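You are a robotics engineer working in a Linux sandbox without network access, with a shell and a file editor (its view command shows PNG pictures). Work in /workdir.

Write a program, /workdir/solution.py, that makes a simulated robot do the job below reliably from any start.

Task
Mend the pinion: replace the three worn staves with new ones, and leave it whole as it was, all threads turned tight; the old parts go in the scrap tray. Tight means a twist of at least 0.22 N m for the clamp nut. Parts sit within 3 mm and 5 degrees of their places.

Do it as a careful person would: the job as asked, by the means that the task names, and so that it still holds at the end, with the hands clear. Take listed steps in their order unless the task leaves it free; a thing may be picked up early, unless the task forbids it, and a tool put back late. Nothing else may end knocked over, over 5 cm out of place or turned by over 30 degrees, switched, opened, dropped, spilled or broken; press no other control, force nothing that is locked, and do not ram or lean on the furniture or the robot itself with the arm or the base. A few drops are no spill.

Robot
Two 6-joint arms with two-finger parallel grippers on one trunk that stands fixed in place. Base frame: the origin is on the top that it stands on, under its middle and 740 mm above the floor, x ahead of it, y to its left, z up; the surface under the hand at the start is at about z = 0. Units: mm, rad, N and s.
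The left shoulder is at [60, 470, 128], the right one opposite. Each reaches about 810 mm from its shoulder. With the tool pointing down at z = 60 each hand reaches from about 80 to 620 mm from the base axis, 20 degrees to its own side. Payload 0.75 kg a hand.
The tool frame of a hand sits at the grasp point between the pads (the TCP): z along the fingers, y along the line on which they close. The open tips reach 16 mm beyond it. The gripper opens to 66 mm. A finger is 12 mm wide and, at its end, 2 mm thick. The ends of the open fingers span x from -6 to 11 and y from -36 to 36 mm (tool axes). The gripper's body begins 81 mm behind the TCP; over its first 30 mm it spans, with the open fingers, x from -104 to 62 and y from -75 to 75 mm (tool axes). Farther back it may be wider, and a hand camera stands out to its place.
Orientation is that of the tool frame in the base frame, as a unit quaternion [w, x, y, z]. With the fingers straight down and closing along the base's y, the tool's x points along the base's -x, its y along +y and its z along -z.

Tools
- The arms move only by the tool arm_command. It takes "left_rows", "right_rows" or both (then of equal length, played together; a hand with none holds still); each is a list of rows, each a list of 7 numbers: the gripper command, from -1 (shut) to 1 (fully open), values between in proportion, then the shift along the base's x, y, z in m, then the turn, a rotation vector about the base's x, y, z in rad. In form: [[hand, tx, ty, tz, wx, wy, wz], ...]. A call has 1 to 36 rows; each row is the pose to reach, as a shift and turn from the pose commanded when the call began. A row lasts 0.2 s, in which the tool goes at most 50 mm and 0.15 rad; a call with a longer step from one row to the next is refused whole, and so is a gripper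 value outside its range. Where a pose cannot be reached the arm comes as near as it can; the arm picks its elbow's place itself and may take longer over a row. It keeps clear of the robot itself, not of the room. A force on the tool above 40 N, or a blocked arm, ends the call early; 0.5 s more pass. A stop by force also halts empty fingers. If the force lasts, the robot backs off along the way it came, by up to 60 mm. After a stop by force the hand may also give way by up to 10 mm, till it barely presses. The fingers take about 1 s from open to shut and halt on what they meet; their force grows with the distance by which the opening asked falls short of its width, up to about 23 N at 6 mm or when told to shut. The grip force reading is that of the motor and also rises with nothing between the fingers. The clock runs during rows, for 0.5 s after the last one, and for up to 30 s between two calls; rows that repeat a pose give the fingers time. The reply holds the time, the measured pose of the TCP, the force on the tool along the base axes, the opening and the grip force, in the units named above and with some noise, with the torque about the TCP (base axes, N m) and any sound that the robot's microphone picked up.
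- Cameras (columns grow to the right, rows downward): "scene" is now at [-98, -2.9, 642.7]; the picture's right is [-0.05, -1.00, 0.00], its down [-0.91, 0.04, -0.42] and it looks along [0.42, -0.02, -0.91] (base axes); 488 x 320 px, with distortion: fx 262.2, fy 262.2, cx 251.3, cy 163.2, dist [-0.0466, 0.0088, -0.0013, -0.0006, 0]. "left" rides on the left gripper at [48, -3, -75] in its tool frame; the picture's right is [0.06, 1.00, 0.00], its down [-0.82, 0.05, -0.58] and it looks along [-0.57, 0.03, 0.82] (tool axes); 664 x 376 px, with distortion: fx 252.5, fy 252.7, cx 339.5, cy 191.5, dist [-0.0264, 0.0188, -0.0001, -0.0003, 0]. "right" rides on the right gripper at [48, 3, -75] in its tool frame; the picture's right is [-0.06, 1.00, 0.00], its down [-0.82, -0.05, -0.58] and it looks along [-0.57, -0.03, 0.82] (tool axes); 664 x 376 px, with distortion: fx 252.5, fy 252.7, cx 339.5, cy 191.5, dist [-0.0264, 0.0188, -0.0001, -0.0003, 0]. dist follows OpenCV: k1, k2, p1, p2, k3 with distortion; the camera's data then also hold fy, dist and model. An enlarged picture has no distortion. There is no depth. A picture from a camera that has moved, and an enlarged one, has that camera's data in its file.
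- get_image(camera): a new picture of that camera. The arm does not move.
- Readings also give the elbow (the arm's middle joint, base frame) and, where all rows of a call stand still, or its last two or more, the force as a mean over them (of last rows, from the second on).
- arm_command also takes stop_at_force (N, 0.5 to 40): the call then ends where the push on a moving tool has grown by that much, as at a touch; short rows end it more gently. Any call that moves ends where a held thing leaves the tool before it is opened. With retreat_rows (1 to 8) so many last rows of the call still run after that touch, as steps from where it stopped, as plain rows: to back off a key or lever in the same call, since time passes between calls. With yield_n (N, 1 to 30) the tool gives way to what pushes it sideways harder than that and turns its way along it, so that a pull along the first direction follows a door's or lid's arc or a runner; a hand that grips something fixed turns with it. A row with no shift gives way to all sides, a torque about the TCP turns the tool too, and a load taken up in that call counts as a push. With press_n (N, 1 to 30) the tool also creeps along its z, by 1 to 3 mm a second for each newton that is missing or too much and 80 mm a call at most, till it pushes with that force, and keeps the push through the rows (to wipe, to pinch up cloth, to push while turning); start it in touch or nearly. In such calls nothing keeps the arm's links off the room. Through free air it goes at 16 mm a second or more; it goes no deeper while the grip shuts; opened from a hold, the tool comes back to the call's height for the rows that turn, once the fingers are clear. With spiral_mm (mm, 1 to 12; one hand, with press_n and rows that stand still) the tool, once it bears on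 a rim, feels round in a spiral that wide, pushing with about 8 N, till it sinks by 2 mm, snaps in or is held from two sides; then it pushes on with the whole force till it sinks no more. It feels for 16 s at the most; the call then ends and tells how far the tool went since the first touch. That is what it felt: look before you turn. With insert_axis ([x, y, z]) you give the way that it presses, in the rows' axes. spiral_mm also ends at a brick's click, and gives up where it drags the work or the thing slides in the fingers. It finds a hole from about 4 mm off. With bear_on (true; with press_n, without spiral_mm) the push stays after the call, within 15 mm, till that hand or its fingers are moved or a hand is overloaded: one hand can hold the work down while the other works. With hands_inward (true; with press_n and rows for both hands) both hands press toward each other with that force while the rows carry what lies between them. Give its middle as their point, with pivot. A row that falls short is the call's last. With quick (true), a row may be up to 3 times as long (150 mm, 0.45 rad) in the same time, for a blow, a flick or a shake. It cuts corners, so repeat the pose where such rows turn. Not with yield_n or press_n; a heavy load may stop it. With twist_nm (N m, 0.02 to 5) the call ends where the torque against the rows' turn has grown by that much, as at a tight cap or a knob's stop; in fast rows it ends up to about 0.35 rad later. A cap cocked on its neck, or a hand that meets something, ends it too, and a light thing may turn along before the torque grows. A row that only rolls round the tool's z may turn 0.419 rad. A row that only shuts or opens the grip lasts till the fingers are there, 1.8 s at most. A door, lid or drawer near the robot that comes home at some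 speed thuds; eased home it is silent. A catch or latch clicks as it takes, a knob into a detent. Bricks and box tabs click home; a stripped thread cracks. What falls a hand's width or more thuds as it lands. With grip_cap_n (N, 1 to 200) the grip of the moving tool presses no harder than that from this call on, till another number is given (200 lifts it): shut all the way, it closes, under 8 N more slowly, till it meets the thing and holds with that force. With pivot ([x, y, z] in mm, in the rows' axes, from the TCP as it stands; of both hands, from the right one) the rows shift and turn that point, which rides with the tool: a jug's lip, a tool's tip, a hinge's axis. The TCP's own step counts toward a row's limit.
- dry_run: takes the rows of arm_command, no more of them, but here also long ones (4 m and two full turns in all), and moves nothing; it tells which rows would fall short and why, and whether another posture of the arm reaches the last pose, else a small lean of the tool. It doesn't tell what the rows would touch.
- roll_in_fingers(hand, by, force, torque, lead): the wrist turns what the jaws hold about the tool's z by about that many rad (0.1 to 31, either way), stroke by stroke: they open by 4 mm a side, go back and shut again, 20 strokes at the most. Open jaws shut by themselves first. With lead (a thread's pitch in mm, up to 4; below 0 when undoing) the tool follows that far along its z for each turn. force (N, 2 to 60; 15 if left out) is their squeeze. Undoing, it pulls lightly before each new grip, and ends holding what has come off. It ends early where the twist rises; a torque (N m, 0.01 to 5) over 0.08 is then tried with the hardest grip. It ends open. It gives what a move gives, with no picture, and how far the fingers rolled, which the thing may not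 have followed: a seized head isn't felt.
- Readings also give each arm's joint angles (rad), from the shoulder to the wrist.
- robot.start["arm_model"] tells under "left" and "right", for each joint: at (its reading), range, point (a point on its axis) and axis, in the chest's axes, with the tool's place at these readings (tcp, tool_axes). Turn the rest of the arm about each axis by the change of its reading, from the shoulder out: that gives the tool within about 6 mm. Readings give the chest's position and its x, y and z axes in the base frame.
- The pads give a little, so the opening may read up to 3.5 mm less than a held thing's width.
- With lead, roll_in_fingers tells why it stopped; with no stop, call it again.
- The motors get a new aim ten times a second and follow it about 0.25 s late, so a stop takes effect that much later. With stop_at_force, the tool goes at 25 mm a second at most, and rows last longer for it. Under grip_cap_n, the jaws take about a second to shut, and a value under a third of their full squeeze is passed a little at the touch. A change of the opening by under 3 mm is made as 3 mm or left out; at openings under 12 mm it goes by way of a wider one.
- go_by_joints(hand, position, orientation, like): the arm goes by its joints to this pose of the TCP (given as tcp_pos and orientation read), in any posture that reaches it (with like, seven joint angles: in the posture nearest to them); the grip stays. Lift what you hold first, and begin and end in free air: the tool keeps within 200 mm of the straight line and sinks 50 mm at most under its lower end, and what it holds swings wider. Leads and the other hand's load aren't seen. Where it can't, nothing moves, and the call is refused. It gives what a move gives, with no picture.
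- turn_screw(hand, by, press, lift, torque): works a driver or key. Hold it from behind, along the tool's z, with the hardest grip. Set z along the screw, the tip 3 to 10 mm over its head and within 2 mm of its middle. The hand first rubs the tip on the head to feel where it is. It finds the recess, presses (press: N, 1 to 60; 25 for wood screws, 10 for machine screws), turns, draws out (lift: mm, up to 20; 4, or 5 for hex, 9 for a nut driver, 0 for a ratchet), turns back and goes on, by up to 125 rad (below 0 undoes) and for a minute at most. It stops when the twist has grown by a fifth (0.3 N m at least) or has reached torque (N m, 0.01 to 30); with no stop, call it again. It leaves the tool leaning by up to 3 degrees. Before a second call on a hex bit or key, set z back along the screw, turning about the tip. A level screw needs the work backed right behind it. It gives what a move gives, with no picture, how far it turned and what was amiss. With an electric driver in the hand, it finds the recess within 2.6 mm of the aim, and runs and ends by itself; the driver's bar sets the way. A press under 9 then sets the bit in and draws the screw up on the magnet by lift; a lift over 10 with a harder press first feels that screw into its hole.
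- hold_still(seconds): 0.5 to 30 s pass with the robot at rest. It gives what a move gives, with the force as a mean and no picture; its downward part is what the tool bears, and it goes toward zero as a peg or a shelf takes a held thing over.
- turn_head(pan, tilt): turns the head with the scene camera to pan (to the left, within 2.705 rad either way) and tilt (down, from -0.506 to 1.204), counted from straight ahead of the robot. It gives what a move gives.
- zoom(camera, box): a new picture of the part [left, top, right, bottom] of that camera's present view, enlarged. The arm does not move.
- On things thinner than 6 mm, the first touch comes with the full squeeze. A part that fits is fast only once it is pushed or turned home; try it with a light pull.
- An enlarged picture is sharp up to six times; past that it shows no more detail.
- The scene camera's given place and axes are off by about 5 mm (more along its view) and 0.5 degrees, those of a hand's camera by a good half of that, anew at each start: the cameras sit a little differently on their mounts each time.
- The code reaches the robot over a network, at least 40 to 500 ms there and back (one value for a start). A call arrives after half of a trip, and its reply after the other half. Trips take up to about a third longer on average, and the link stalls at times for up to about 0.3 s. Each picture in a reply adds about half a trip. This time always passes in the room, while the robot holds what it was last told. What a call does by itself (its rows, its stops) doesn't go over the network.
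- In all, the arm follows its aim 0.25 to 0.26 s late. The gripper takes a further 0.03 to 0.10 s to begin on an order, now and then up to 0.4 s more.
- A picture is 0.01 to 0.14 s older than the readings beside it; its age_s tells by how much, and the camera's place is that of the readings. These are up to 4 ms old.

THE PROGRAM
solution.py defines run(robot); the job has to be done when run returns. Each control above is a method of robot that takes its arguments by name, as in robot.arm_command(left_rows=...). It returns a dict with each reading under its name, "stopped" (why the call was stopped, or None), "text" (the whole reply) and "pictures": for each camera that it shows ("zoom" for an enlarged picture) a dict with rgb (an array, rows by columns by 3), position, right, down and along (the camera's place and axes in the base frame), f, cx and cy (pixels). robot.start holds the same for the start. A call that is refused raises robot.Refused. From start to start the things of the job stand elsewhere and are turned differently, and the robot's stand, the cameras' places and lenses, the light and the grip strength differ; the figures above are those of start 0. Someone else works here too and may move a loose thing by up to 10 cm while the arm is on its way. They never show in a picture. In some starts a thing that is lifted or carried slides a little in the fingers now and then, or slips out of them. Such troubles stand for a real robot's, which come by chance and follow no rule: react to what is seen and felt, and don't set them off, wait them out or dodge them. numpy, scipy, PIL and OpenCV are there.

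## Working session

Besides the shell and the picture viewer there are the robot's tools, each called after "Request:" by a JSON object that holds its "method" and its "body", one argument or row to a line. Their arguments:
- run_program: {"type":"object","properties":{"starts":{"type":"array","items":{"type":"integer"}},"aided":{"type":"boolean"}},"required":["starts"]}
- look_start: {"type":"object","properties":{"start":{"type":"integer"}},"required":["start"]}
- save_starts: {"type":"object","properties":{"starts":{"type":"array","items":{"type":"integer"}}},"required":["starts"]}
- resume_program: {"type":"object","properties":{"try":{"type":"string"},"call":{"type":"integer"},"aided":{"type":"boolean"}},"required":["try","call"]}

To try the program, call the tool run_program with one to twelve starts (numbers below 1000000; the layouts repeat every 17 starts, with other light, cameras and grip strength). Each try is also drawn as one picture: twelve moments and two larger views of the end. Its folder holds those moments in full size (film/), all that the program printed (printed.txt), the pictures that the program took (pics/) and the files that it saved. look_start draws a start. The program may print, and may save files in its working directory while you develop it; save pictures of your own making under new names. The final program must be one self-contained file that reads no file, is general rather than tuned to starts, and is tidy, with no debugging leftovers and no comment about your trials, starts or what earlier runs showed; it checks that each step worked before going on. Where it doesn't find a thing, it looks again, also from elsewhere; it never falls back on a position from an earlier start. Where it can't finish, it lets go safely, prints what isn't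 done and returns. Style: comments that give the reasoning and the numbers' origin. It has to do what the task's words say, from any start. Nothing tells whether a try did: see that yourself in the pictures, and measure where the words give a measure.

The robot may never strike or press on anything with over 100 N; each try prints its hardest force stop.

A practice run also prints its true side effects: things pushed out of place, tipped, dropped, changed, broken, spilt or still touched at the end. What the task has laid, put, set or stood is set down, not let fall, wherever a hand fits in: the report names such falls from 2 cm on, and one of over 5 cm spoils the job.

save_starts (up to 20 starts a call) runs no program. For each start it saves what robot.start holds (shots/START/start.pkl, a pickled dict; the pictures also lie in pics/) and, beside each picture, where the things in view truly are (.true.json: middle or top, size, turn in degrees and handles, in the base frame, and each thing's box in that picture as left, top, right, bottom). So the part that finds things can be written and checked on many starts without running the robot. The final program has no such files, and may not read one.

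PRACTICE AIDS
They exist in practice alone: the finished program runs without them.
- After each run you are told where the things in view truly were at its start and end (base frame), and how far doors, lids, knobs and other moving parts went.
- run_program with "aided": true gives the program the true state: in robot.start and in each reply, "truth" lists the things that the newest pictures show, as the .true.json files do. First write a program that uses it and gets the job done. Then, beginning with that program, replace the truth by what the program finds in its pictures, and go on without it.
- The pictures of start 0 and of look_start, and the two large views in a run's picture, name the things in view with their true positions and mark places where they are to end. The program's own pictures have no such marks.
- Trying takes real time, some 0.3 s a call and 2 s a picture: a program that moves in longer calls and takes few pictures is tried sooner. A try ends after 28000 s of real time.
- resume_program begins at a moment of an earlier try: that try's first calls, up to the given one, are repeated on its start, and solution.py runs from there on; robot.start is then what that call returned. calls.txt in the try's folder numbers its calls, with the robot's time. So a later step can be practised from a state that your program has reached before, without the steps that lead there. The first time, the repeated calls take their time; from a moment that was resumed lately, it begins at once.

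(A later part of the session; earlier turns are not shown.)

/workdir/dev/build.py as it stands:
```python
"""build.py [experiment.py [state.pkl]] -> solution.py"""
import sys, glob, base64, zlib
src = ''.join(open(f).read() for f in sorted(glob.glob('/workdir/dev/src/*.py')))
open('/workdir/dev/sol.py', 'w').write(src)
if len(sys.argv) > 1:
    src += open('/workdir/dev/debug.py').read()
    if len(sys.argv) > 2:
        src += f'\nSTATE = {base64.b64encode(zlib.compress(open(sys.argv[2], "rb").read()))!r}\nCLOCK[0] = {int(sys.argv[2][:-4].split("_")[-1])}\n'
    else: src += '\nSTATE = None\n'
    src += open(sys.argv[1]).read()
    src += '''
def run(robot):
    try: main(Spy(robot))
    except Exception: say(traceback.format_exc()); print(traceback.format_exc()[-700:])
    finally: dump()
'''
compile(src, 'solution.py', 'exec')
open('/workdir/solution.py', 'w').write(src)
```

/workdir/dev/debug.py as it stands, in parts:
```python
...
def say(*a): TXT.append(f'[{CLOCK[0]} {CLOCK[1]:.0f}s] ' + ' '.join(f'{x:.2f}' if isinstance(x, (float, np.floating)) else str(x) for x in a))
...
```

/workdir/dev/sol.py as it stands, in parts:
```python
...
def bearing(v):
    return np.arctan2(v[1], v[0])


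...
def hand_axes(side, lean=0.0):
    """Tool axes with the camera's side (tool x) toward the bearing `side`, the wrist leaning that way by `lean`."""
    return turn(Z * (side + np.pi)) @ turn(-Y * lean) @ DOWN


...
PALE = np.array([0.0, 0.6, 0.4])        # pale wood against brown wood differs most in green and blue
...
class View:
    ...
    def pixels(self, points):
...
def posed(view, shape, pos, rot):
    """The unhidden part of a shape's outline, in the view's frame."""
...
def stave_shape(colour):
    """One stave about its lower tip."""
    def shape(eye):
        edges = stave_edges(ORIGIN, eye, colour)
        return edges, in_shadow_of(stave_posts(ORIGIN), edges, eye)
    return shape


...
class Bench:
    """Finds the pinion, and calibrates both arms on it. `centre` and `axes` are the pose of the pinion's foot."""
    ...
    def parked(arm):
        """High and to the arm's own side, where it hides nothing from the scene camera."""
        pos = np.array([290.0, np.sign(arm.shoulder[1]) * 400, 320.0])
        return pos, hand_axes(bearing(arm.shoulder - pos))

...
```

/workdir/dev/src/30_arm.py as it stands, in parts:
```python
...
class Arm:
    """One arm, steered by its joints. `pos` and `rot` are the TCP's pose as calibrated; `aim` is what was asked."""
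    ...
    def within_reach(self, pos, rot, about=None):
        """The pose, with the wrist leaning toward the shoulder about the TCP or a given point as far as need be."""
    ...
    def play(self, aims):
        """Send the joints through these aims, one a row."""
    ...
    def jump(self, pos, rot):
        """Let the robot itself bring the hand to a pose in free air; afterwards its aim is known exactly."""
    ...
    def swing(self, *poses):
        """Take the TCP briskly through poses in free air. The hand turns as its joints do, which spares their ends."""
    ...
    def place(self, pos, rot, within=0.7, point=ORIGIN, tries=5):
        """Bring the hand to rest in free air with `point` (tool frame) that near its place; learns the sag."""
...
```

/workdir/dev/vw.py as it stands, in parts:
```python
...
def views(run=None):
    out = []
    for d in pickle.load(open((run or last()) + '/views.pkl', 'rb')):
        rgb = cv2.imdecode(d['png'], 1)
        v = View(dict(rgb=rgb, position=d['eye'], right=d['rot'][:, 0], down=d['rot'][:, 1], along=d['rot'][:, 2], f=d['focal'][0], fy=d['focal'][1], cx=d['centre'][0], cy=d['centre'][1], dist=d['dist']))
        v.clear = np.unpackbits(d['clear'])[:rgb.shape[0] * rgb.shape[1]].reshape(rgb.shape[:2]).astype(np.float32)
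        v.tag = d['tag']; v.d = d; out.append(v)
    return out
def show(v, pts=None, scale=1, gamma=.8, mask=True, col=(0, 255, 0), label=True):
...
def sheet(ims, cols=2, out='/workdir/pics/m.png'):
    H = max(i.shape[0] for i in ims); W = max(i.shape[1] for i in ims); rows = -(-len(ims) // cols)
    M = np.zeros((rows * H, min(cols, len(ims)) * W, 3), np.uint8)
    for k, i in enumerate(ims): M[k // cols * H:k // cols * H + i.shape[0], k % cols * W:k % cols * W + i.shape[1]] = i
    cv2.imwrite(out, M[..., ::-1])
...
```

Request:
{"method": "run_program", "body": {
  "starts": [0]
}}

```text
start 0: the program ran to its end; ended at 717 s after 296 calls; force stops 0; side effects: none; picture: runs/020_start0/film.png
truly, at the start (base frame, mm): pale stave middle [298.0, 333.0, 54.0], turned -94.0 degrees; pale stave middle [230.0, 75.0, 76.0], turned -90.0 degrees; pale stave middle [294.0, 273.0, 54.0], turned -94.0 degrees; pale stave middle [160.0, 75.0, 76.0], turned -90.0 degrees; pale stave middle [290.0, 213.0, 54.0], turned -94.0 degrees; pale stave middle [160.0, 5.0, 76.0], turned -90.0 degrees; top disc middle [195.0, 40.0, 133.0], turned -90.0 degrees; clamp nut middle [195.0, 40.0, 165.0], turned -90.0 degrees; worn stave middle [145.0, 40.0, 76.0], turned -90.0 degrees; scrap top [234.0, -188.0, 4.0], turned -118.0 degrees; stave rack middle [294.0, 273.0, 8.0], turned -94.0 degrees; lantern leaflet middle [459.0, -210.0, 133.0], turned -90.0 degrees; scrap tray middle [234.0, -188.0, 18.0], turned -118.0 degrees
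truly, at the end (base frame, mm): pale stave middle [195.0, -10.0, 76.0], turned -90.0 degrees; pale stave middle [298.0, 333.0, 54.0], turned -94.0 degrees; pale stave middle [245.0, 40.0, 76.0], turned -90.0 degrees; pale stave middle [230.0, 75.0, 76.0], turned -90.0 degrees; pale stave middle [294.0, 273.0, 54.0], turned -94.0 degrees; pale stave middle [160.0, 75.0, 76.0], turned -90.0 degrees; pale stave middle [195.0, 91.0, 76.0], turned -167.0 degrees; pale stave middle [160.0, 5.0, 76.0], turned -90.0 degrees; top disc middle [128.0, 252.0, 19.0], turned -91.0 degrees; clamp nut middle [387.0, 114.0, 13.0], turned -106.0 degrees; worn stave middle [238.0, -188.0, 14.0], turned 152.0 degrees; worn stave middle [211.0, -180.0, 14.0], turned -28.0 degrees; worn stave middle [260.0, -205.0, 14.0], turned -28.0 degrees; scrap top [235.0, -186.0, 4.0], turned -118.0 degrees; stave rack middle [294.0, 273.0, 8.0], turned -94.0 degrees; lantern leaflet middle [459.0, -210.0, 133.0], turned -90.0 degrees
Traceback (most recent call last):
  File "solution.py", line 1530, in run
    try: main(Spy(robot))
         ~~~~^^^^^^^^^^^^
  File "solution.py", line 1520, in main
    for k in s.worn: s.renew(k)
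                     ~~~~~~~^^^
  File "solution.py", line 1402, in renew
    held = self.take(arm, fit.pos, at_rack, lean, PALE)
  File "solution.py", line 1322, in take
    raise Mishap('the stave was not seen')
<run_path>.Mishap: the stave was not seen
```

```bash
cd /workdir; cut -c1-175 runs/020_start0/say.txt | sed -n '12,75p'
```

```text
[14 22s] FIT calibrate<survey [200.48  55.26 118.22] moved [ 8.07 10.75  4.22] [ 2.   -4.14 -0.91] share 0.87 n 219
[14 22s] CAL right 0.02 [-1.22  0.2   0.19  3.48  2.58 -1.16] [3.76 1.37 0.02] [ 48.27   0.22 -71.94]
[15 27s]   r.travel (1) calibrate pos [217.1  22.8 220.3] lag [-3.7 -1.3  5.3] w 66.00 tz -0.06 
[16 30s]   r.place (1) calibrate pos [219.9  24.7 216. ] lag [0. 0. 0.] w 66.00 tz -0.06 
[17 30s] FIT calibrate<survey [192.39  44.54 113.86] moved [-0.02  0.03 -0.14] [0.15 0.44 0.07] share 0.79 n 201
[17 30s] CAL right 0.16 [-1.09  0.14  0.22  3.24  2.49 -1.08] [3.66 1.27 0.01] [ 48.13   0.15 -71.95]
[18 37s]   r.travel (1) calibrate pos [159.6  40.5 209.8] lag [ 1.9  0.2 -5.2] w 66.00 tz 0.13 
[19 40s]   r.place (1) calibrate pos [158.7  39.2 211.9] lag [0. 0. 0.] w 66.00 tz 0.02 
[20 40s] FIT calibrate<survey [191.99  45.72 114.64] moved [-0.43  1.21  0.64] [-0.29  0.4  -0.05] share 0.81 n 195
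[20 40s] CAL right 0.63 [-0.9   0.23  0.15  3.14  2.42 -1.01] [ 4.69 -0.31  0.02] [ 48.04  -0.17 -71.93]
[21 46s]   r.travel (1) calibrate pos [172.9 -34.8 214.1] lag [1.1 1.  4.1] w 66.00 tz 0.05 
[22 49s]   r.place (1) calibrate pos [171.4 -36.1 216.1] lag [0. 0. 0.] w 66.00 tz 0.01 
[23 49s] FIT calibrate<survey [192.15  44.62 114.38] moved [-0.27  0.11  0.38] [ 0.27 -0.23  0.33] share 0.77 n 169
[23 49s] CAL right 0.56 [-0.92  0.18  0.21  3.22  2.48 -0.92] [ 5.    0.18 -0.03] [ 48.    -0.1  -71.91]
[24 55s]   r.travel (1) use pos [ 287.4 -400.3  320.9] lag [-2.6 -0.3  0.9] w 66.00 tz -0.10 
[25 59s]   l.travel (1) calibrate pos [183.4  80.8 233.8] lag [ 1.4  2.8 -1.2] w 66.00 tz 0.02 
[26 62s]   l.place (1) calibrate pos [181.7  77.7 231.3] lag [0. 0. 0.] w 66.00 tz 0.02 
[27 62s] FIT calibrate<survey [194.4   31.8  113.75] moved [  1.99 -12.71  -0.25] [-1.38 -1.59  0.96] share 0.85 n 218
[27 62s] CAL left 0.02 [-0.76 -0.17 -0.02  1.01  2.   -1.6 ] [2.38 2.58 0.04] [ 46.33  -2.62 -75.72]
[28 68s]   l.travel (1) calibrate pos [158.6  49.3 216.9] lag [1.1 2.4 1.9] w 66.00 tz -0.11 
[29 71s]   l.place (1) calibrate pos [157.8  46.8 214.6] lag [0. 0. 0.] w 66.00 tz -0.01 
[30 71s] FIT calibrate<survey [192.01  43.22 113.61] moved [-0.41 -1.29 -0.39] [-0.61  0.51 -0.32] share 0.76 n 186
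[30 71s] CAL left 0.09 [-0.63 -0.14 -0.03  0.89  2.42 -1.34] [2.53 1.54 0.04] [ 46.34  -2.54 -75.72]
[31 78s]   l.travel (1) calibrate pos [218.5  65.9 213.9] lag [-1.3 -0.4 -1.1] w 66.00 tz 0.09 
[32 82s]   l.place (1) calibrate pos [219.8  67.4 213.7] lag [0. 0. 0.] w 66.00 tz 0.00 
[33 82s] FIT calibrate<survey [192.22  44.24 114.65] moved [-0.2  -0.28  0.65] [ 0.47  0.29 -0.04] share 0.86 n 209
[33 82s] CAL left 0.42 [-0.93 -0.11 -0.04  0.89  2.18 -1.57] [0.07 2.13 0.05] [ 46.25  -2.74 -75.72]
[34 86s]   l.travel (1) calibrate pos [169.3 122.5 213.3] lag [ 1.5 -1.2  3.3] w 66.00 tz -0.02 
[35 89s]   l.place (1) calibrate pos [167.1 123.4 213.3] lag [0. 0. 0.] w 66.00 tz 0.00 
[36 89s] FIT calibrate<survey [192.69  45.03 113.32] moved [ 0.27  0.52 -0.68] [0.15 0.16 0.11] share 0.84 n 177
[36 89s] CAL left 0.39 [-0.96  0.09 -0.34  0.85  2.26 -1.65] [-0.8   3.02  0.01] [ 46.22  -2.72 -75.64]
[36 89s] [192.42  44.51   0.  ] 0.36
[37 94s]   l.travel (1) use pos [287.  400.5 320.2] lag [-3.   0.5  0.2] w 66.00 tz 0.09 
[38 94s] SPOT [122. 258.   0.]
[38 94s] CHECKPOINT cal
[39 94s] SPOT [383. 123.   0.]
[40 99s]   l.travel (1) look_down pos [196.5  44.1 217.8] lag [ 0.2  2.1 -0.6] w 66.00 tz -0.05 
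[41 99s] FIT see_nut<nut_off [192.72  44.59 151.18] moved [ 0.3   0.08 -0.82] [-0.54 -0.6  90.28] share 0.66 n 209
[42 103s]   l.travel (1) stand_fork pos [196.8  41.4 208.5] lag [ 2.7 -0.   2.3] w 66.00 tz 0.02 
[46 115s]   l.place (4) stand_fork pos [194.6  41.4 206.7] lag [0.2 0.  0.2] w 66.00 tz -0.02 
[47 118s]   l.lower (1) stand_fork pos [193.9  43.1 176.8] lag [-0.2  1.8  0.6] w 66.00 tz -0.04 
[48 120s]   l.fingers 30.00 (1) stand_fork pos [194.3  41.8 177.1] lag [0.2 0.5 1. ] w 30.00 tz -0.04 
[49 123s]   l.twist 0.93 (1) nut_off pos [195.8  42.6 177. ] lag [-0.3 -1.1  0.8] w 30.40 tz -0.09 
[50 126s]   l.fingers 66.00 (1) nut_off pos [196.   42.1 176.9] lag [-0.1 -1.7  0.7] w 66.00 tz 0.01 
[51 127s]   l.lift 6 (1) nut_off pos [195.6  43.4 180.4] lag [-0.6 -0.3 -1.8] w 66.00 tz 0.03 
[52 128s]   l.roll 0.64 (1) stroke pos [195.1  43.5 180.7] lag [-1.1 -0.3 -1.5] w 66.00 tz -0.05 
[53 130s]   l.lower (1) stroke pos [192.7  43.2 173.7] lag [-0.6 -1.6 -1.5] w 66.00 tz 0.06 
[54 133s]   l.fingers 0 (1) stroke pos [192.3  44.4 173.5] lag [-1.1 -0.5 -1.7] w 53.20 tz 0.01 
[55 134s]   l.roll 0.60 (1) stroke pos [192.5  44.1 173.5] lag [-0.8 -0.8 -1.7] w 53.20 tz -0.11 
[56 136s]   l.glide (1) nut_off pos [192.5  44.  173.7] lag [-0.9 -0.8 -7.8] w 53.20 tz -0.07 
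[57 138s]   l.lift -5 (1) nut_off pos [192.5  44.1 173.7] lag [-0.9 -0.8 -2.8] w 53.20 tz 0.02 
[58 139s]   l.fingers 66.00 (1) nut_off pos [192.7  43.6 173.9] lag [-0.6 -1.3 -2.6] w 66.00 tz 0.02 
[59 141s]   l.lift 4 (1) nut_off pos [193.6  44.4 178.2] lag [ 0.3 -0.5 -2.4] w 66.00 tz 0.01 
[60 144s]   l.roll -3.14 (1) stroke pos [193.3  43.6 178.3] lag [ 0.1 -1.3 -2.2] w 66.00 tz 0.06 
[61 145s]   l.lower (1) stroke pos [192.1  43.7 174.2] lag [-0.3 -0.3 -1.1] w 66.00 tz -0.06 
[62 148s]   l.fingers 0 (1) stroke pos [192.4  43.8 174.2] lag [ 0.  -0.2 -1.1] w 53.20 tz 0.00 
[63 151s]   l.roll 3.14 (1) stroke pos [193.6  45.3 175.1] lag [ 1.2  1.4 -0.2] w 53.20 tz -0.11 
[64 153s]   l.glide (1) nut_off pos [193.5  45.4 175.4] lag [ 1.   1.4 -7.8] w 53.20 tz -0.07 
[65 155s]   l.lift -5 (1) nut_off pos [193.6  45.4 175.3] lag [ 1.1  1.4 -2.9] w 53.20 tz -0.02 
[66 156s]   l.fingers 66.00 (1) nut_off pos [193.7  43.4 175.3] lag [ 1.3 -0.6 -2.9] w 66.00 tz -0.05 
[67 158s]   l.lift 4 (1) nut_off pos [193.6  43.2 180.6] lag [ 1.2 -0.8 -1.6] w 66.00 tz -0.04 
[68 161s]   l.roll -3.14 (1) stroke pos [193.6  43.2 180.7] lag [ 1.3 -0.8 -1.5] w 66.00 tz 0.09 
[69 162s]   l.lower (1) stroke pos [193.1  44.9 173. ] lag [ 0.7  0.9 -3.1] w 66.00 tz 0.06 
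[70 165s]   l.fingers 0 (1) stroke pos [193.   44.7 173.1] lag [ 0.7  0.7 -3. ] w 53.20 tz -0.02 
```

```bash
cd /workdir; n=$(grep -n "set_down" runs/020_start0/say.txt | head -1 | cut -d: -f1); cut -c1-175 runs/020_start0/say.txt | sed -n "$((n-8)),\$p" | sed 's/ \+/ /g' | grep -v "travel" | head -150
```

```text
[146 325s] l.fingers 66.00 (1) nut_off pos [194.1 43.9 182. ] lag [ 1.7 -0.1 -2.7] w 66.00 tz -0.01 
[147 327s] l.lift 4 (1) nut_off pos [194.1 42.5 188.1] lag [ 1.7 -1.5 -0.6] w 66.00 tz -0.07 
[148 330s] l.roll -3.14 (1) stroke pos [193.5 44.3 186.7] lag [ 1.2 0.3 -2. ] w 66.00 tz 0.03 
[149 332s] l.lower (1) stroke pos [193.2 45.3 179.6] lag [ 0.9 1.3 -4. ] w 66.00 tz 0.06 
[150 334s] l.fingers 0 (1) stroke pos [193.3 45.1 180.1] lag [ 1. 1.1 -3.4] w 53.20 tz -0.01 
[151 337s] l.roll 3.14 (1) stroke pos [192.4 43.6 181.1] lag [-0.1 -0.3 -2.5] w 53.20 tz -0.09 
[152 339s] l.glide (1) nut_off pos [192.6 43.4 186.5] lag [ 0.1 -0.5 -2.6] w 53.20 tz -0.07 
[153 341s] l.lift 25 (1) nut_off pos [191.9 44.8 213.6] lag [-0.6 0.8 -0.5] w 53.20 tz -0.01 
[155 349s] l.place (1) set_down pos [383.2 121.7 46.5] lag [0. 0. 0.] w 53.20 tz 0.00 
[157 353s] l.lower (2) set_down pos [383. 123.3 30.9] lag [-0.7 0.5 2.1] w 53.20 tz 0.04 
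[165 367s] l.touch 30 (8) set_down pos [384.1 121.9 20.7] lag [ 0.4 -0.9 2.5] w 53.20 tz 0.04 True
[166 369s] l.fingers 66.00 (1) set_down pos [384.1 121.9 20.6] lag [ 0.4 -1. 2.5] w 66.00 tz 0.08 
[167 371s] l.lift 40 (1) set_down pos [383.7 122.3 57.3] lag [ 0.1 -0.5 -0.9] w 66.00 tz 0.07 
[169 376s] FIT see_disc<disc_off [192.46 44.35 113.51] moved [ 0.04 -0.16 -0.49] [-0.11 -0.07 0.26] share 0.90 n 286
[175 395s] l.place (5) take pos [194.6 42.7 178.8] lag [-0.3 0.1 -0.3] w 66.00 tz 0.02 
[177 399s] l.lower (2) take pos [194.6 44.2 148.1] lag [-0.8 1.8 1.6] w 66.00 tz 0.02 
[178 402s] l.fingers 0 (1) take pos [194.7 44.2 148.2] lag [-0.8 1.8 1.8] w 40.80 tz 0.02 
[179 402s] FIT see_held<disc_off [193.17 45.43 114.52] moved [0.72 1.08 1.01] [ 0.1 -0.11 0.62] share 0.73 n 119
[180 406s] l.lift 25 (1) disc_off pos [194.6 43.1 168. ] lag [-0.8 0.6 -3.5] w 40.80 tz 0.06 
[181 409s] l.lift 51.99 (1) disc_off pos [194.1 43.8 221.7] lag [-1.3 1.4 -1.7] w 40.80 tz 0.07 
[183 417s] l.place (1) set_down pos [123. 257.1 60.5] lag [0. 0. 0.] w 40.80 tz 0.00 
[184 419s] l.lower (1) set_down pos [124.2 257.2 41.9] lag [0.8 0.3 0.1] w 40.80 tz -0.05 
[190 429s] l.touch 30 (6) set_down pos [124.7 255.4 34.1] lag [ 1.3 -1.5 1.3] w 40.80 tz -0.06 True
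[191 431s] l.fingers 66.00 (1) set_down pos [123.9 255.1 34.1] lag [ 0.5 -1.8 1.3] w 66.00 tz 0.04 
[192 433s] l.lift 40 (1) set_down pos [124.2 255. 75.1] lag [ 0.8 -1.9 2.3] w 66.00 tz -0.01 
[194 438s] FIT see_cage<find_worn [191.89 45.74 -0.3 ] moved [-0.53 1.22 -0.3 ] [ 0.3 0.26 -0.08] share 0.80 n 635
[194 438s] WORN [2, 4, 7]
[195 443s] CHECKPOINT open
[196 443s] OBLONG tray [ 236. -183. 0.] 65.00
[196 443s] GRIP right [192.1 94.51 28. ] [113.28 -5.73]
[198 454s] r.place (1) take pos [194.8 90.5 141.7] lag [0. 0. 0.] w 26.00 tz 0.12 
[199 454s] FIT take<scrap [191.66 95.84 28.17] moved [-0.45 1.32 0.17] [ 0.11 -0.15 -0. ] share 0.84 n 79
[204 470s] r.place (5) take pos [193.2 92.3 151. ] lag [0. 0.2 0.5] w 26.00 tz -0.02 
[206 474s] r.lower (2) take pos [192.7 93. 115.8] lag [-0.4 1.3 2.7] w 26.00 tz 0.00 
[207 476s] r.fingers 0 (1) take pos [192.8 93. 115.9] lag [-0.4 1.3 2.9] w 18.40 tz 0.00 
[208 479s] r.lift 25.00 (1) take pos [192.9 91.8 144.9] lag [-0.2 0.1 6.9] w 18.40 tz -0.02 
[210 485s] FIT see_held<scrap [ 196.35 -191.62 167.27] moved [ 0.73 -0.49 -3.81] [-0.84 1.2 0. ] share 0.84 n 49
[210 485s] FIT scrap<main [ 232.71 -184.36 -1.43] moved [-3.29 -1.36 -1.43] [-0.01 -0.12 -2.24] share 0.99 n 82
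[212 492s] r.place (1) scrap pos [ 217.5 -153.1 147.5] lag [0. 0. 0.] w 18.40 tz -0.02 
[213 496s] r.glide (1) scrap pos [ 214.7 -160.6 90.8] lag [-0.5 -1.2 -0.8] w 18.40 tz 0.03 
[214 498s] r.glide (1) scrap pos [ 208.7 -171.3 85.6] lag [0.3 1.1 2.3] w 18.40 tz -0.02 
[215 501s] r.glide (1) scrap pos [ 202.8 -184.2 75.6] lag [ 0.2 -0.4 3.6] w 18.20 tz 0.08 
[216 503s] r.glide (1) scrap pos [ 197.4 -193. 59.6] lag [-0.6 -0.2 1.2] w 18.40 tz 0.03 
[217 505s] r.glide (1) scrap pos [ 194.5 -199. 43.3] lag [-0.2 0.2 0.5] w 18.40 tz 0.03 
[218 507s] r.fingers 32 (1) scrap pos [ 194.6 -198.8 43.3] lag [-0.1 0.4 0.5] w 32.20 tz -0.05 
[219 509s] r.lift 50 (1) scrap pos [ 193.9 -200.8 92.9] lag [-0.8 -1.6 0. ] w 32.20 tz 0.06 
[219 509s] GRIP right [142.42 44.2 28. ] [-179.64 5.73]
[221 518s] r.place (1) take pos [144.7 45.3 144.8] lag [0. 0. 0.] w 26.40 tz -0.01 
[222 518s] FIT take<scrap [141.81 45.33 27.73] moved [-0.61 1.13 -0.27] [ 0.19 0.39 -0. ] share 0.62 n 55
[227 534s] r.place (5) take pos [144.9 43.6 148.9] lag [-0.1 -0.6 -0.5] w 26.40 tz 0.02 
[229 539s] r.lower (2) take pos [144.1 45.9 116. ] lag [-0.9 0.8 5.4] w 26.40 tz -0.04 
[230 541s] r.fingers 0 (1) take pos [144.7 47. 115.9] lag [-0.3 2. 5.2] w 18.80 tz 0.09 
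[231 544s] r.lift 25.00 (1) take pos [145.3 46.3 137.3] lag [0.2 1.2 1.7] w 18.60 tz -0.01 
[233 550s] FIT see_held<scrap [ 176.38 -201.37 163.32] moved [-0.72 2.5 -0.91] [ 0.62 0. -0. ] share 0.91 n 53
[233 550s] FIT scrap<main [ 233.11 -182.73 -1.04] moved [0.41 1.63 0.39] [-0.08 -0.12 -0.11] share 0.95 n 75
[235 558s] r.place (1) scrap pos [ 264.2 -182.3 140.3] lag [0. 0. 0.] w 18.40 tz -0.03 
[236 561s] r.glide (1) scrap pos [ 262. -184.7 87.3] lag [-1.4 -1.8 -1.7] w 18.40 tz -0.05 
[237 563s] r.glide (1) scrap pos [ 257.8 -193.6 83.3] lag [0.6 1.5 2.2] w 18.40 tz 0.02 
[238 565s] r.glide (1) scrap pos [ 254.6 -203.4 73.5] lag [2.8 2.1 3.2] w 18.40 tz 0.03 
[239 568s] r.glide (1) scrap pos [ 248.9 -213.5 59.3] lag [1.5 0.3 2.1] w 18.40 tz 0.00 
[240 570s] r.glide (1) scrap pos [ 245.4 -220.1 42.4] lag [ 0.9 -0.5 0.2] w 18.40 tz 0.01 
[241 572s] r.fingers 32 (1) scrap pos [ 245.1 -219.7 42.4] lag [ 0.7 -0.1 0.3] w 32.20 tz 0.02 
[242 574s] r.lift 50 (1) scrap pos [ 245. -220.5 91.8] lag [ 0.6 -0.9 -0.3] w 32.20 tz -0.01 
[242 574s] GRIP right [227.99 9.38 28. ] [-44.64 5.73]
[244 582s] r.place (1) take pos [226.2 12.1 143.3] lag [0. 0. 0.] w 26.40 tz -0.01 
[245 582s] FIT take<scrap [227.34 8.97 27.61] moved [-0.65 -0.41 -0.39] [0.11 0.18 0. ] share 0.74 n 65
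[249 595s] r.place (4) take pos [225.4 10.7 149.8] lag [-0.1 -0. -0. ] w 26.40 tz 0.04 
[251 600s] r.lower (2) take pos [225.3 10.1 116.4] lag [-0.4 -0.6 3.9] w 26.40 tz -0.02 
[252 602s] r.fingers 0 (1) take pos [224.8 11.5 116.6] lag [-0.9 0.8 4.1] w 18.40 tz -0.03 
[253 605s] r.lift 25.00 (1) take pos [225.1 10.8 134.8] lag [-0.6 0.1 -2.8] w 18.40 tz -0.07 
[255 611s] FIT see_held<scrap [ 173.51 -201.05 158.49] moved [ 0.36 -0.23 -2.68] [-0.25 0.23 0. ] share 0.73 n 44
[255 611s] FIT scrap<main [ 233.91 -181.82 -1.02] moved [0.79 0.92 0.02] [-0.11 -0.09 0.08] share 0.99 n 75
[257 619s] r.place (1) scrap pos [ 239.1 -171.6 138.9] lag [0. 0. 0.] w 18.40 tz 0.01 
[258 622s] r.glide (1) scrap pos [ 240.2 -170.8 91.8] lag [ 0.4 -0.4 0.4] w 18.40 tz 0.02 
[259 624s] r.glide (1) scrap pos [ 234.5 -182. 85.6] lag [1.2 1. 2.4] w 18.40 tz 0.03 
[260 626s] r.glide (1) scrap pos [ 228.1 -193.1 74.3] lag [0.4 0.7 2.2] w 18.40 tz 0.06 
[261 629s] r.glide (1) scrap pos [ 223.9 -201.4 60.4] lag [0.6 1.1 1.9] w 18.40 tz 0.06 
[262 631s] r.glide (1) scrap pos [ 221.3 -208.1 44.5] lag [1.1 0.4 1.4] w 18.40 tz 0.02 
[263 633s] r.fingers 32 (1) scrap pos [ 221.4 -207.9 44.4] lag [1.3 0.6 1.4] w 32.20 tz 0.01 
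[264 635s] r.lift 50 (1) scrap pos [ 220.7 -207.8 93.7] lag [0.5 0.6 0.7] w 32.20 tz 0.00 
[265 639s] CHECKPOINT out
[266 639s] OBLONG rack [287. 279. 0.] 85.00
[266 639s] GRIP left [192.1 94.51 28. ] [90.36 5.73]
[268 644s] FIT renew<main [283.84 218.39 7.23] moved [ 2.07 -0.84 1.23] [ 0.13 0.25 -0. ] share 0.67 n 63
[268 644s] GRIP left [283.84 218.39 7.23] [171.74 5.73]
[270 650s] l.place (1) take pos [287.6 216.9 130.5] lag [0. 0. 0.] w 25.80 tz 0.04 
[271 650s] FIT take<renew [284.67 219.37 6.18] moved [ 0.84 0.98 -1.05] [ 0.1 0.76 -0. ] share 0.61 n 54
[274 660s] l.place (3) take pos [288.1 218.6 129.1] lag [-0.1 -0.1 0.2] w 25.80 tz -0.02 
[275 663s] l.lower (1) take pos [287.4 219.8 93.1] lag [-1. 1. -0.4] w 25.80 tz -0.01 
[276 665s] l.fingers 0 (1) take pos [287.6 219.8 93.2] lag [-0.7 0.9 -0.3] w 18.60 tz 0.00 
[277 668s] l.lift 25.00 (1) take pos [288.3 217.4 117.3] lag [-0.1 -1.5 -1.2] w 18.20 tz 0.03 
[279 677s] l.place (1) renew pos [194.1 91.2 138.1] lag [0. 0. 0.] w 18.20 tz -0.07 
[280 677s] FIT see_held<renew [193.82 94.72 46.99] moved [ 1.12 0.66 -4.16] [ 1.57 0.29 -0. ] share 0.72 n 41
[280 677s] FIT see_cage<renew [193.05 44.83 -0.2 ] moved [ 0.63 0.32 -0.2 ] [-0.14 0.15 0.23] share 0.95 n 139
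[285 693s] l.place (5) renew pos [191.2 96.5 143.2] lag [-0.3 0.6 -0.3] w 18.40 tz -0.05 
[286 697s] l.glide (1) renew pos [191.8 90.9 122.3] lag [ 0. -4.2 8.4] w 18.40 tz -0.05 
[287 700s] l.shiver (1) renew pos [192. 92.5 121.2] lag [ 0.2 -2.6 7.3] w 18.40 tz 0.05 
[288 702s] l.lift 6.32 (1) renew pos [191.6 94.7 121.6] lag [-0.2 -0.4 1.4] w 18.40 tz -0.07 
[289 703s] l.fingers 26.00 (1) renew pos [191.8 95.1 121.5] lag [-0. -0. 1.3] w 26.40 tz -0.06 
[290 706s] l.lift 35 (1) renew pos [190.6 95.9 155.1] lag [-1.1 0.8 -0.1] w 26.40 tz 0.05 
[291 706s] FIT renew<main [192.5 95.97 29.38] moved [-0.1 1.08 1.7 ] [-0.12 0.04 -0. ] share 0.77 n 68
[291 706s] GRIP left [142.42 44.2 28. ] [-179.64 5.73]
[293 712s] FIT renew<main [287.16 277.91 7.78] moved [ 0.16 -1.09 1.78] [0.01 0.17 0. ] share 0.64 n 60
[293 712s] GRIP left [287.16 277.91 7.78] [179.86 5.73]
[295 717s] l.place (1) take pos [290.8 277.1 132.7] lag [0. 0. 0.] w 26.40 tz 0.00 
[296 717s] FIT take<renew [288.37 279.01 7.32] moved [ 1.2 1.1 -0.46] [0.05 0.56 0. ] share 0.55 n 48
[296 717s] Traceback (most recent call last):
 File "solution.py", line 1530, in run
 try: main(Spy(robot))
 ~~~~^^^^^^^^^^^^
 File "solution.py", line 1520, in main
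 for k in s.worn: s.renew(k)
 ~~~~~~~^^^
 File "solution.py", line 1402, in renew
 held = self.take(arm, fit.pos, at_rack, lean, PALE)
 File "solution.py", line 1322, in take
 raise Mishap('the stave was not seen')
<run_path>.Mishap: the stave was not seen
```

```bash
cd /workdir; python3 dev/vw.py - 4 0.6 199 210 222 233 245 255 268 271 280 291 293 296
```

```text
[('take', 199), ('see_held', 210), ('take', 222), ('see_held', 233), ('take', 245), ('see_held', 255), ('renew', 268), ('take', 271), ('see_held', 280), ('renew', 291), ('renew', 293), ('take', 296)]
```

View /workdir/pics/m.png

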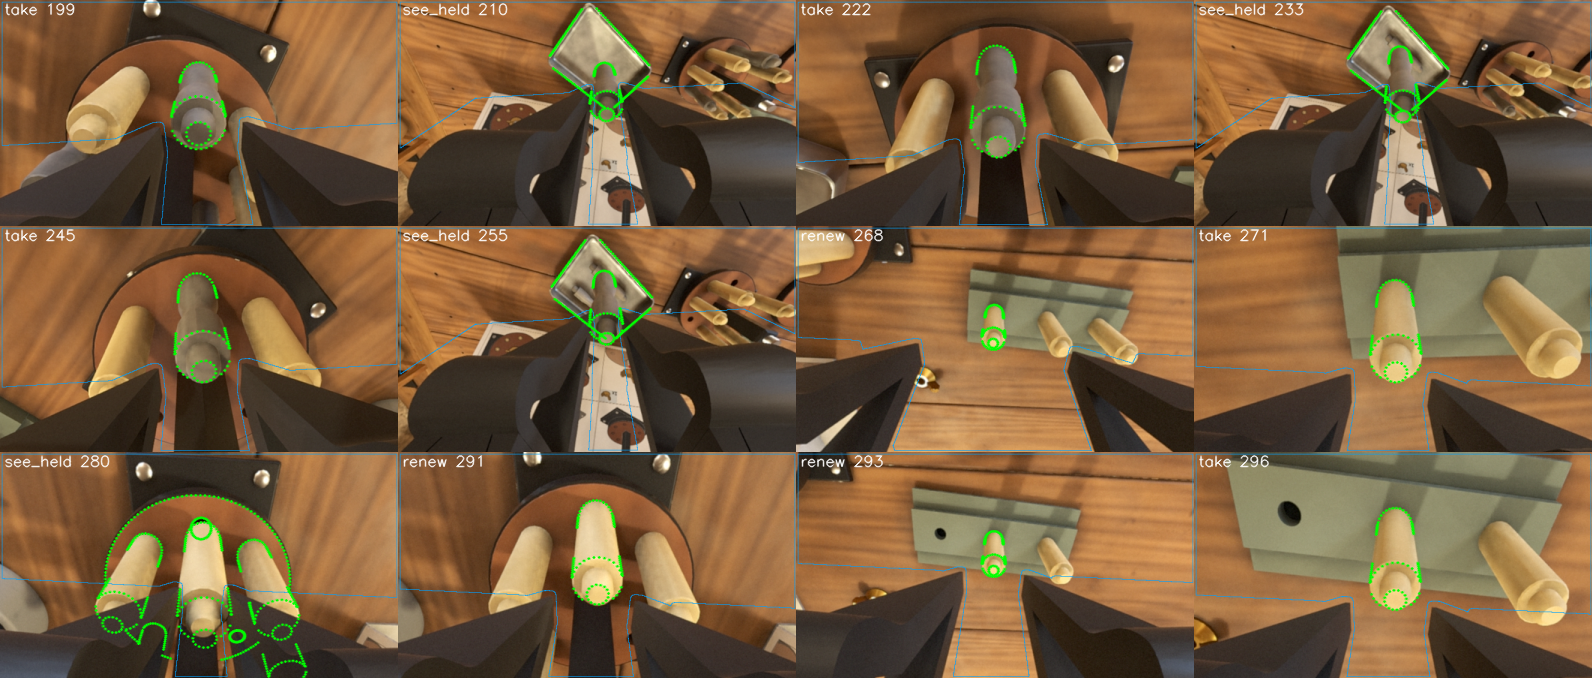

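```bash
cd /workdir/dev; cat > t5.py <<'E'
from vw import *
V = {v.d['call']: v for v in views('/workdir/runs/020_start0')}
ims = []
for c in (280, 210, 271, 291):
    v = V[c]; sh = stave_shape(PALE)
    u = v.pixels(v.d['fit'][0] + v.d['fit'][1][:, 2] * 70); sc = 3 if c != 210 else 5; w, h = 200 * 2 // sc, 900 // sc // 2
    def crop(im): 
        x, y = int(u[0] * sc), int(u[1] * sc); im = np.pad(im, ((600, 600), (600, 600), (0, 0))); return im[y + 600 - 450:y + 600 + 330, x + 600 - 130:x + 600 + 130]
    ims += [crop(show(v, None, sc, mask=False)), crop(show(v, posed(v, sh, *v.d['prior']), sc, col=(255, 0, 0))), crop(show(v, posed(v, sh, *v.d['fit']), sc))]
sheet(ims, 6)
E
python3 t5.py
```

```text
(no output)
```

View /workdir/pics/m.png

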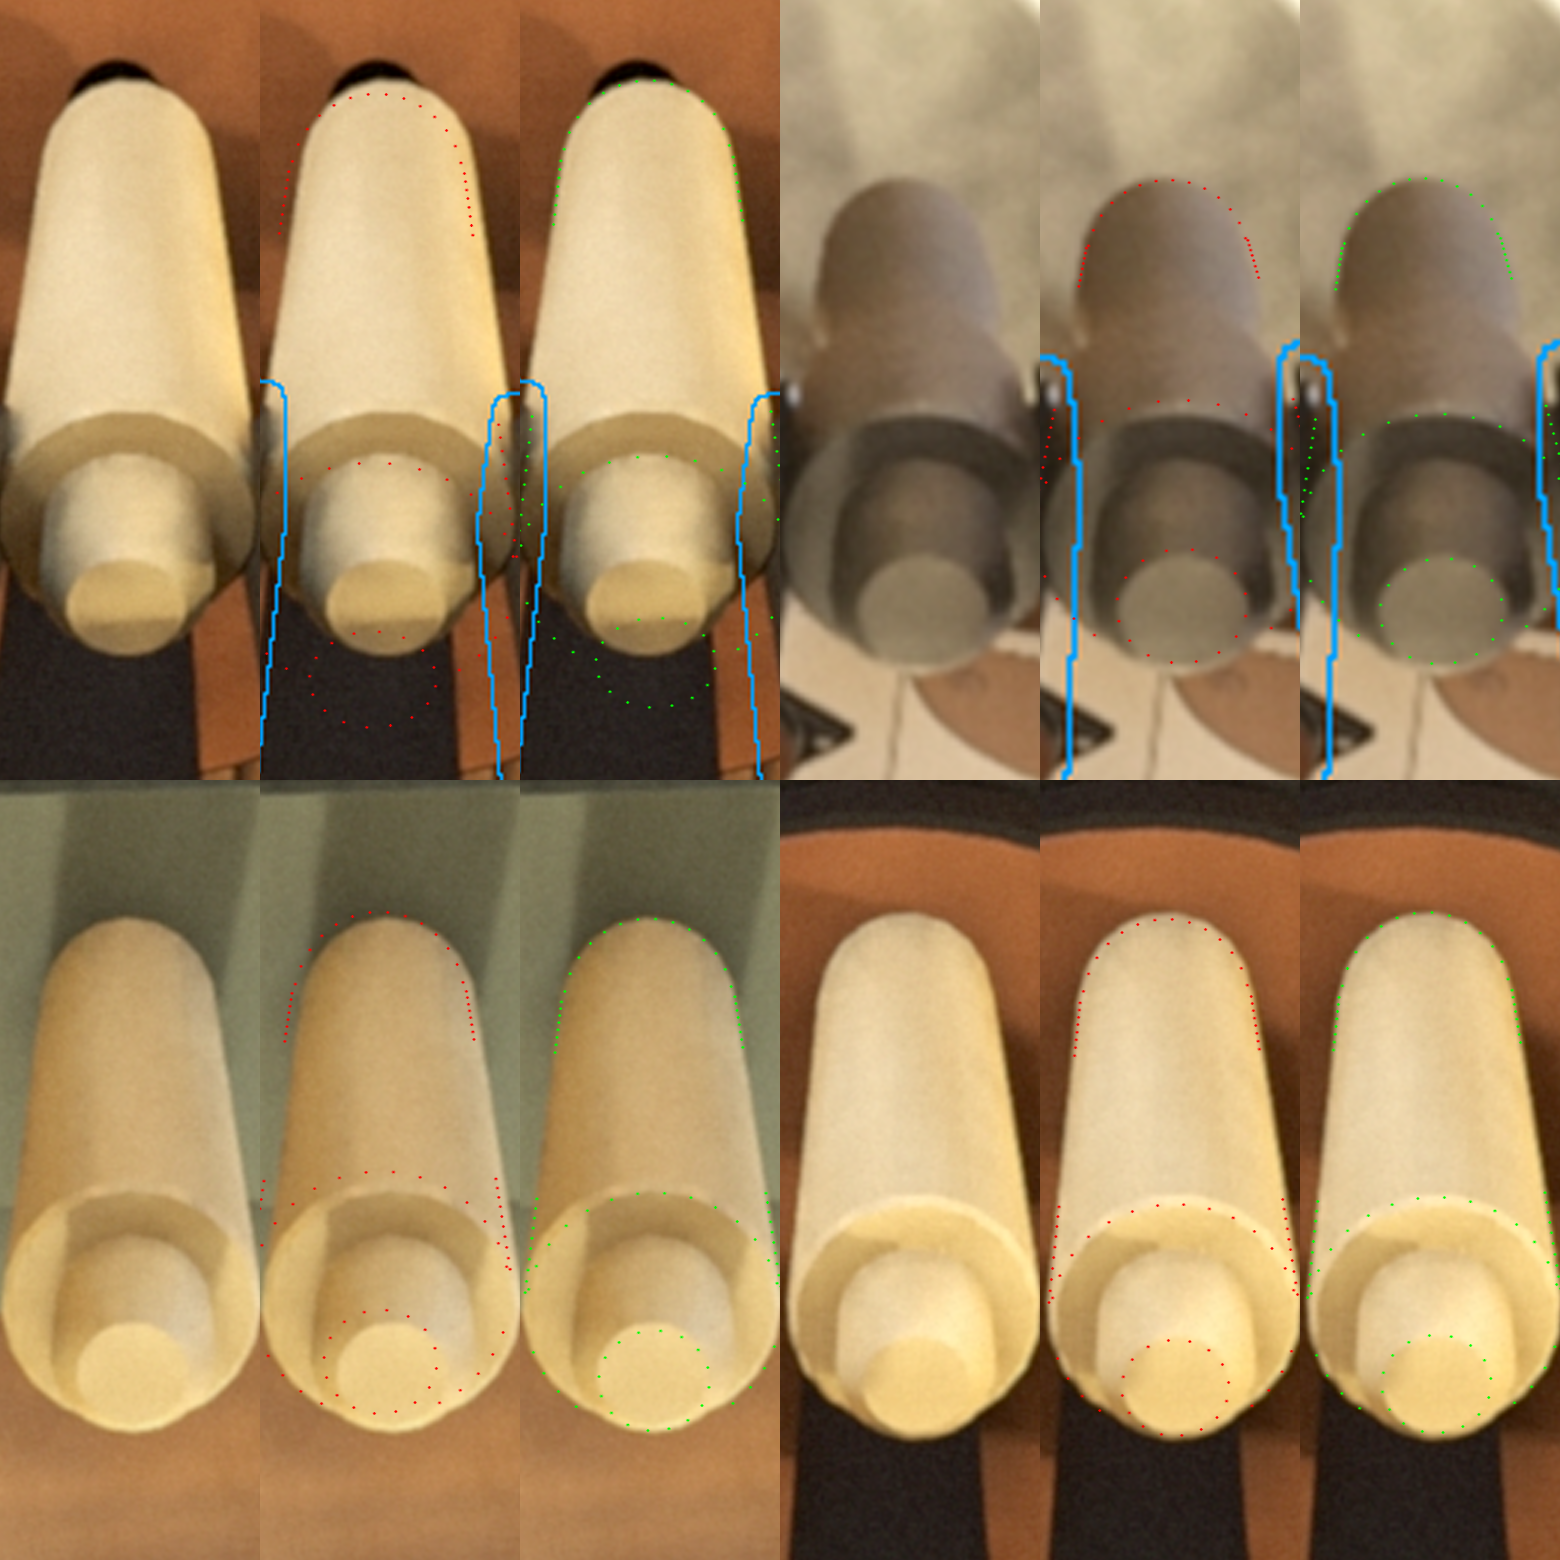

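```bash
cd /workdir
cat > dev/y2.py <<'E'
def main(robot):
    for a in [Arm(robot, s) for s in ('left', 'right')]:
        p, R = Bench.parked(a); a.jump(p, R); a.place(p, R, 3)
        sg = np.sign(a.shoulder[1])
        for xy in ((260, 330 * sg), (220, 0)):
            p = np.array([*xy, 235.]); R = hand_axes(bearing(a.shoulder - p)); p, R = a.within_reach(p, R)
            a.swing((p, R)); a.place(p, R, 1, tries=2)
            q = a.aim - a.sag; out = [f'{a.side[0]} {xy} sag {(a.sag * 1000).round(0)}']
            def go(q0, q1, n):
                a.play([q0 + (q1 - q0) * (i + 1) / n + a.sag for i in range(n)] + [q1 + a.sag]); return ((q1 - a.joints) * 1000).round(0)
            d = np.array([1, -1, 1, 1, 1, 1]) * .03
            for tag, u, v, n in (('+', 0, 1, 8), ('+', 1, 1.3, 3), ('-', 1.3, 0, 10), ('-', 0, -1, 8), ('+', -1, 0, 16), ('-', 0, -1, 3)):
                out.append(f'{tag}{n} {go(q + u * d, q + v * d, n) * np.sign(d)}')
            say('LAG', ' '.join(out))
        a.swing(Bench.parked(a))
E
python3 dev/build.py dev/y2.py
```

```text
(no output)
```

Request:
{"method": "run_program", "body": {
  "starts": [0,1,2,3]
}}

```text
start 0: the program ran to its end; ended at 108 s after 41 calls; force stops 0; side effects: none; picture: runs/021_start0/film.png
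truly, at the start (base frame, mm): pale stave middle [298.0, 333.0, 54.0], turned -94.0 degrees; pale stave middle [230.0, 75.0, 76.0], turned -90.0 degrees; pale stave middle [294.0, 273.0, 54.0], turned -94.0 degrees; pale stave middle [160.0, 75.0, 76.0], turned -90.0 degrees; pale stave middle [290.0, 213.0, 54.0], turned -94.0 degrees; pale stave middle [160.0, 5.0, 76.0], turned -90.0 degrees; top disc middle [195.0, 40.0, 133.0], turned -90.0 degrees; clamp nut middle [195.0, 40.0, 165.0], turned -90.0 degrees; worn stave middle [145.0, 40.0, 76.0], turned -90.0 degrees; scrap top [234.0, -188.0, 4.0], turned -118.0 degrees; stave rack middle [294.0, 273.0, 8.0], turned -94.0 degrees; lantern leaflet middle [459.0, -210.0, 133.0], turned -90.0 degrees; scrap tray middle [234.0, -188.0, 18.0], turned -118.0 degrees
truly, at the end (base frame, mm): pale stave middle [195.0, -10.0, 76.0], turned -90.0 degrees; pale stave middle [298.0, 333.0, 54.0], turned -94.0 degrees; pale stave middle [245.0, 40.0, 76.0], turned -90.0 degrees; pale stave middle [230.0, 75.0, 76.0], turned -90.0 degrees; pale stave middle [294.0, 273.0, 54.0], turned -94.0 degrees; pale stave middle [160.0, 75.0, 76.0], turned -90.0 degrees; pale stave middle [290.0, 213.0, 54.0], turned -94.0 degrees; pale stave middle [160.0, 5.0, 76.0], turned -90.0 degrees; top disc middle [195.0, 40.0, 133.0], turned -90.0 degrees; clamp nut middle [195.0, 40.0, 165.0], turned -90.0 degrees; worn stave middle [230.0, 5.0, 76.0], turned -90.0 degrees; worn stave middle [145.0, 40.0, 76.0], turned -90.0 degrees; scrap top [234.0, -188.0, 4.0], turned -118.0 degrees; stave rack middle [294.0, 273.0, 8.0], turned -94.0 degrees; lantern leaflet middle [459.0, -210.0, 133.0], turned -90.0 degrees; scrap tray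 middle [234.0, -188.0, 18.0], turned -118.0 degrees

start 1: the program ran to its end; ended at 111 s after 42 calls; force stops 0; side effects: none; picture: runs/021_start1/film.png
truly, at the start (base frame, mm): pale stave middle [245.0, -60.0, 76.0], turned -90.0 degrees; pale stave middle [402.0, 280.0, 54.0], turned -108.0 degrees; pale stave middle [280.0, 25.0, 76.0], turned -90.0 degrees; pale stave middle [384.0, 223.0, 54.0], turned -108.0 degrees; pale stave middle [210.0, 25.0, 76.0], turned -90.0 degrees; pale stave middle [365.0, 166.0, 54.0], turned -108.0 degrees; pale stave middle [210.0, -45.0, 76.0], turned -90.0 degrees; top disc middle [245.0, -10.0, 133.0], turned -90.0 degrees; clamp nut middle [245.0, -10.0, 165.0], turned -90.0 degrees; worn stave middle [280.0, -45.0, 76.0], turned -90.0 degrees; worn stave middle [245.0, 40.0, 76.0], turned -90.0 degrees; worn stave middle [195.0, -10.0, 76.0], turned -90.0 degrees; scrap top [218.0, -265.0, 4.0], turned -106.0 degrees; scrap tray middle [218.0, -265.0, 18.0], turned -106.0 degrees; stave rack middle [384.0, 223.0, 8.0], turned -108.0 degrees; lantern leaflet middle [510.0, -273.0, 133.0], turned -101.0 degrees
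truly, at the end (base frame, mm): pale stave middle [245.0, -60.0, 76.0], turned -90.0 degrees; pale stave middle [402.0, 280.0, 54.0], turned -108.0 degrees; pale stave middle [295.0, -10.0, 76.0], turned -90.0 degrees; pale stave middle [280.0, 25.0, 76.0], turned -90.0 degrees; pale stave middle [384.0, 223.0, 54.0], turned -108.0 degrees; pale stave middle [210.0, 25.0, 76.0], turned -90.0 degrees; pale stave middle [365.0, 166.0, 54.0], turned -108.0 degrees; pale stave middle [210.0, -45.0, 76.0], turned -90.0 degrees; top disc middle [245.0, -10.0, 133.0], turned -90.0 degrees; clamp nut middle [245.0, -10.0, 165.0], turned -90.0 degrees; worn stave middle [280.0, -45.0, 76.0], turned -90.0 degrees; worn stave middle [245.0, 40.0, 76.0], turned -90.0 degrees; worn stave middle [195.0, -10.0, 76.0], turned -90.0 degrees; scrap top [218.0, -265.0, 4.0], turned -106.0 degrees; lantern leaflet middle [510.0, -273.0, 133.0], turned -101.0 degrees; scrap tray middle [218.0, -265.0, 18.0], turned -106.0 degrees

start 2: the program ran to its end; ended at 102 s after 40 calls; force stops 0; side effects: none; picture: runs/021_start2/film.png
truly, at the start (base frame, mm): pale stave middle [121.0, 337.0, 54.0], turned -83.0 degrees; pale stave middle [128.0, 277.0, 54.0], turned -83.0 degrees; pale stave middle [110.0, 75.0, 76.0], turned -90.0 degrees; pale stave middle [135.0, 217.0, 54.0], turned -83.0 degrees; pale stave middle [110.0, 5.0, 76.0], turned -90.0 degrees; top disc middle [145.0, 40.0, 133.0], turned -90.0 degrees; clamp nut middle [145.0, 40.0, 165.0], turned -90.0 degrees; worn stave middle [95.0, 40.0, 76.0], turned -90.0 degrees; scrap top [152.0, -180.0, 4.0], turned -126.0 degrees; stave rack middle [128.0, 277.0, 8.0], turned -83.0 degrees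; lantern leaflet middle [401.0, -137.0, 133.0], turned -96.0 degrees
truly, at the end (base frame, mm): pale stave middle [121.0, 337.0, 54.0], turned -83.0 degrees; pale stave middle [128.0, 277.0, 54.0], turned -83.0 degrees; pale stave middle [110.0, 75.0, 76.0], turned -90.0 degrees; pale stave middle [135.0, 217.0, 54.0], turned -83.0 degrees; pale stave middle [110.0, 5.0, 76.0], turned -90.0 degrees; top disc middle [145.0, 40.0, 133.0], turned -90.0 degrees; clamp nut middle [145.0, 40.0, 165.0], turned -90.0 degrees; worn stave middle [95.0, 40.0, 76.0], turned -90.0 degrees; scrap top [152.0, -180.0, 4.0], turned -126.0 degrees; lantern leaflet middle [401.0, -137.0, 133.0], turned -96.0 degrees; stave rack middle [128.0, 277.0, 8.0], turned -83.0 degrees; scrap tray middle [152.0, -180.0, 18.0], turned -126.0 degrees

start 3: the program ran to its end; ended at 108 s after 42 calls; force stops 0; side effects: none; picture: runs/021_start3/film.png
truly, at the start (base frame, mm): pale stave middle [354.0, 307.0, 54.0], turned -95.0 degrees; pale stave middle [349.0, 247.0, 54.0], turned -95.0 degrees; pale stave middle [160.0, 75.0, 76.0], turned -90.0 degrees; pale stave middle [344.0, 187.0, 54.0], turned -95.0 degrees; pale stave middle [160.0, 5.0, 76.0], turned -90.0 degrees; top disc middle [195.0, 40.0, 133.0], turned -90.0 degrees; clamp nut middle [195.0, 40.0, 165.0], turned -90.0 degrees; worn stave middle [145.0, 40.0, 76.0], turned -90.0 degrees; scrap top [164.0, -217.0, 4.0], turned -60.0 degrees; stave rack middle [349.0, 247.0, 8.0], turned -95.0 degrees; scrap tray middle [164.0, -217.0, 18.0], turned -60.0 degrees; lantern leaflet middle [511.0, -145.0, 133.0], turned -87.0 degrees
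truly, at the end (base frame, mm): pale stave middle [195.0, -10.0, 76.0], turned -90.0 degrees; pale stave middle [354.0, 307.0, 54.0], turned -95.0 degrees; pale stave middle [245.0, 40.0, 76.0], turned -90.0 degrees; pale stave middle [349.0, 247.0, 54.0], turned -95.0 degrees; pale stave middle [160.0, 75.0, 76.0], turned -90.0 degrees; pale stave middle [344.0, 187.0, 54.0], turned -95.0 degrees; pale stave middle [160.0, 5.0, 76.0], turned -90.0 degrees; top disc middle [195.0, 40.0, 133.0], turned -90.0 degrees; clamp nut middle [195.0, 40.0, 165.0], turned -90.0 degrees; worn stave middle [230.0, 5.0, 76.0], turned -90.0 degrees; worn stave middle [145.0, 40.0, 76.0], turned -90.0 degrees; scrap top [164.0, -217.0, 4.0], turned -60.0 degrees; stave rack middle [349.0, 247.0, 8.0], turned -95.0 degrees; scrap tray middle [164.0, -217.0, 18.0], turned -60.0 degrees; lantern leaflet middle [511.0, -145.0, 133.0], turned -87.0 degrees
```

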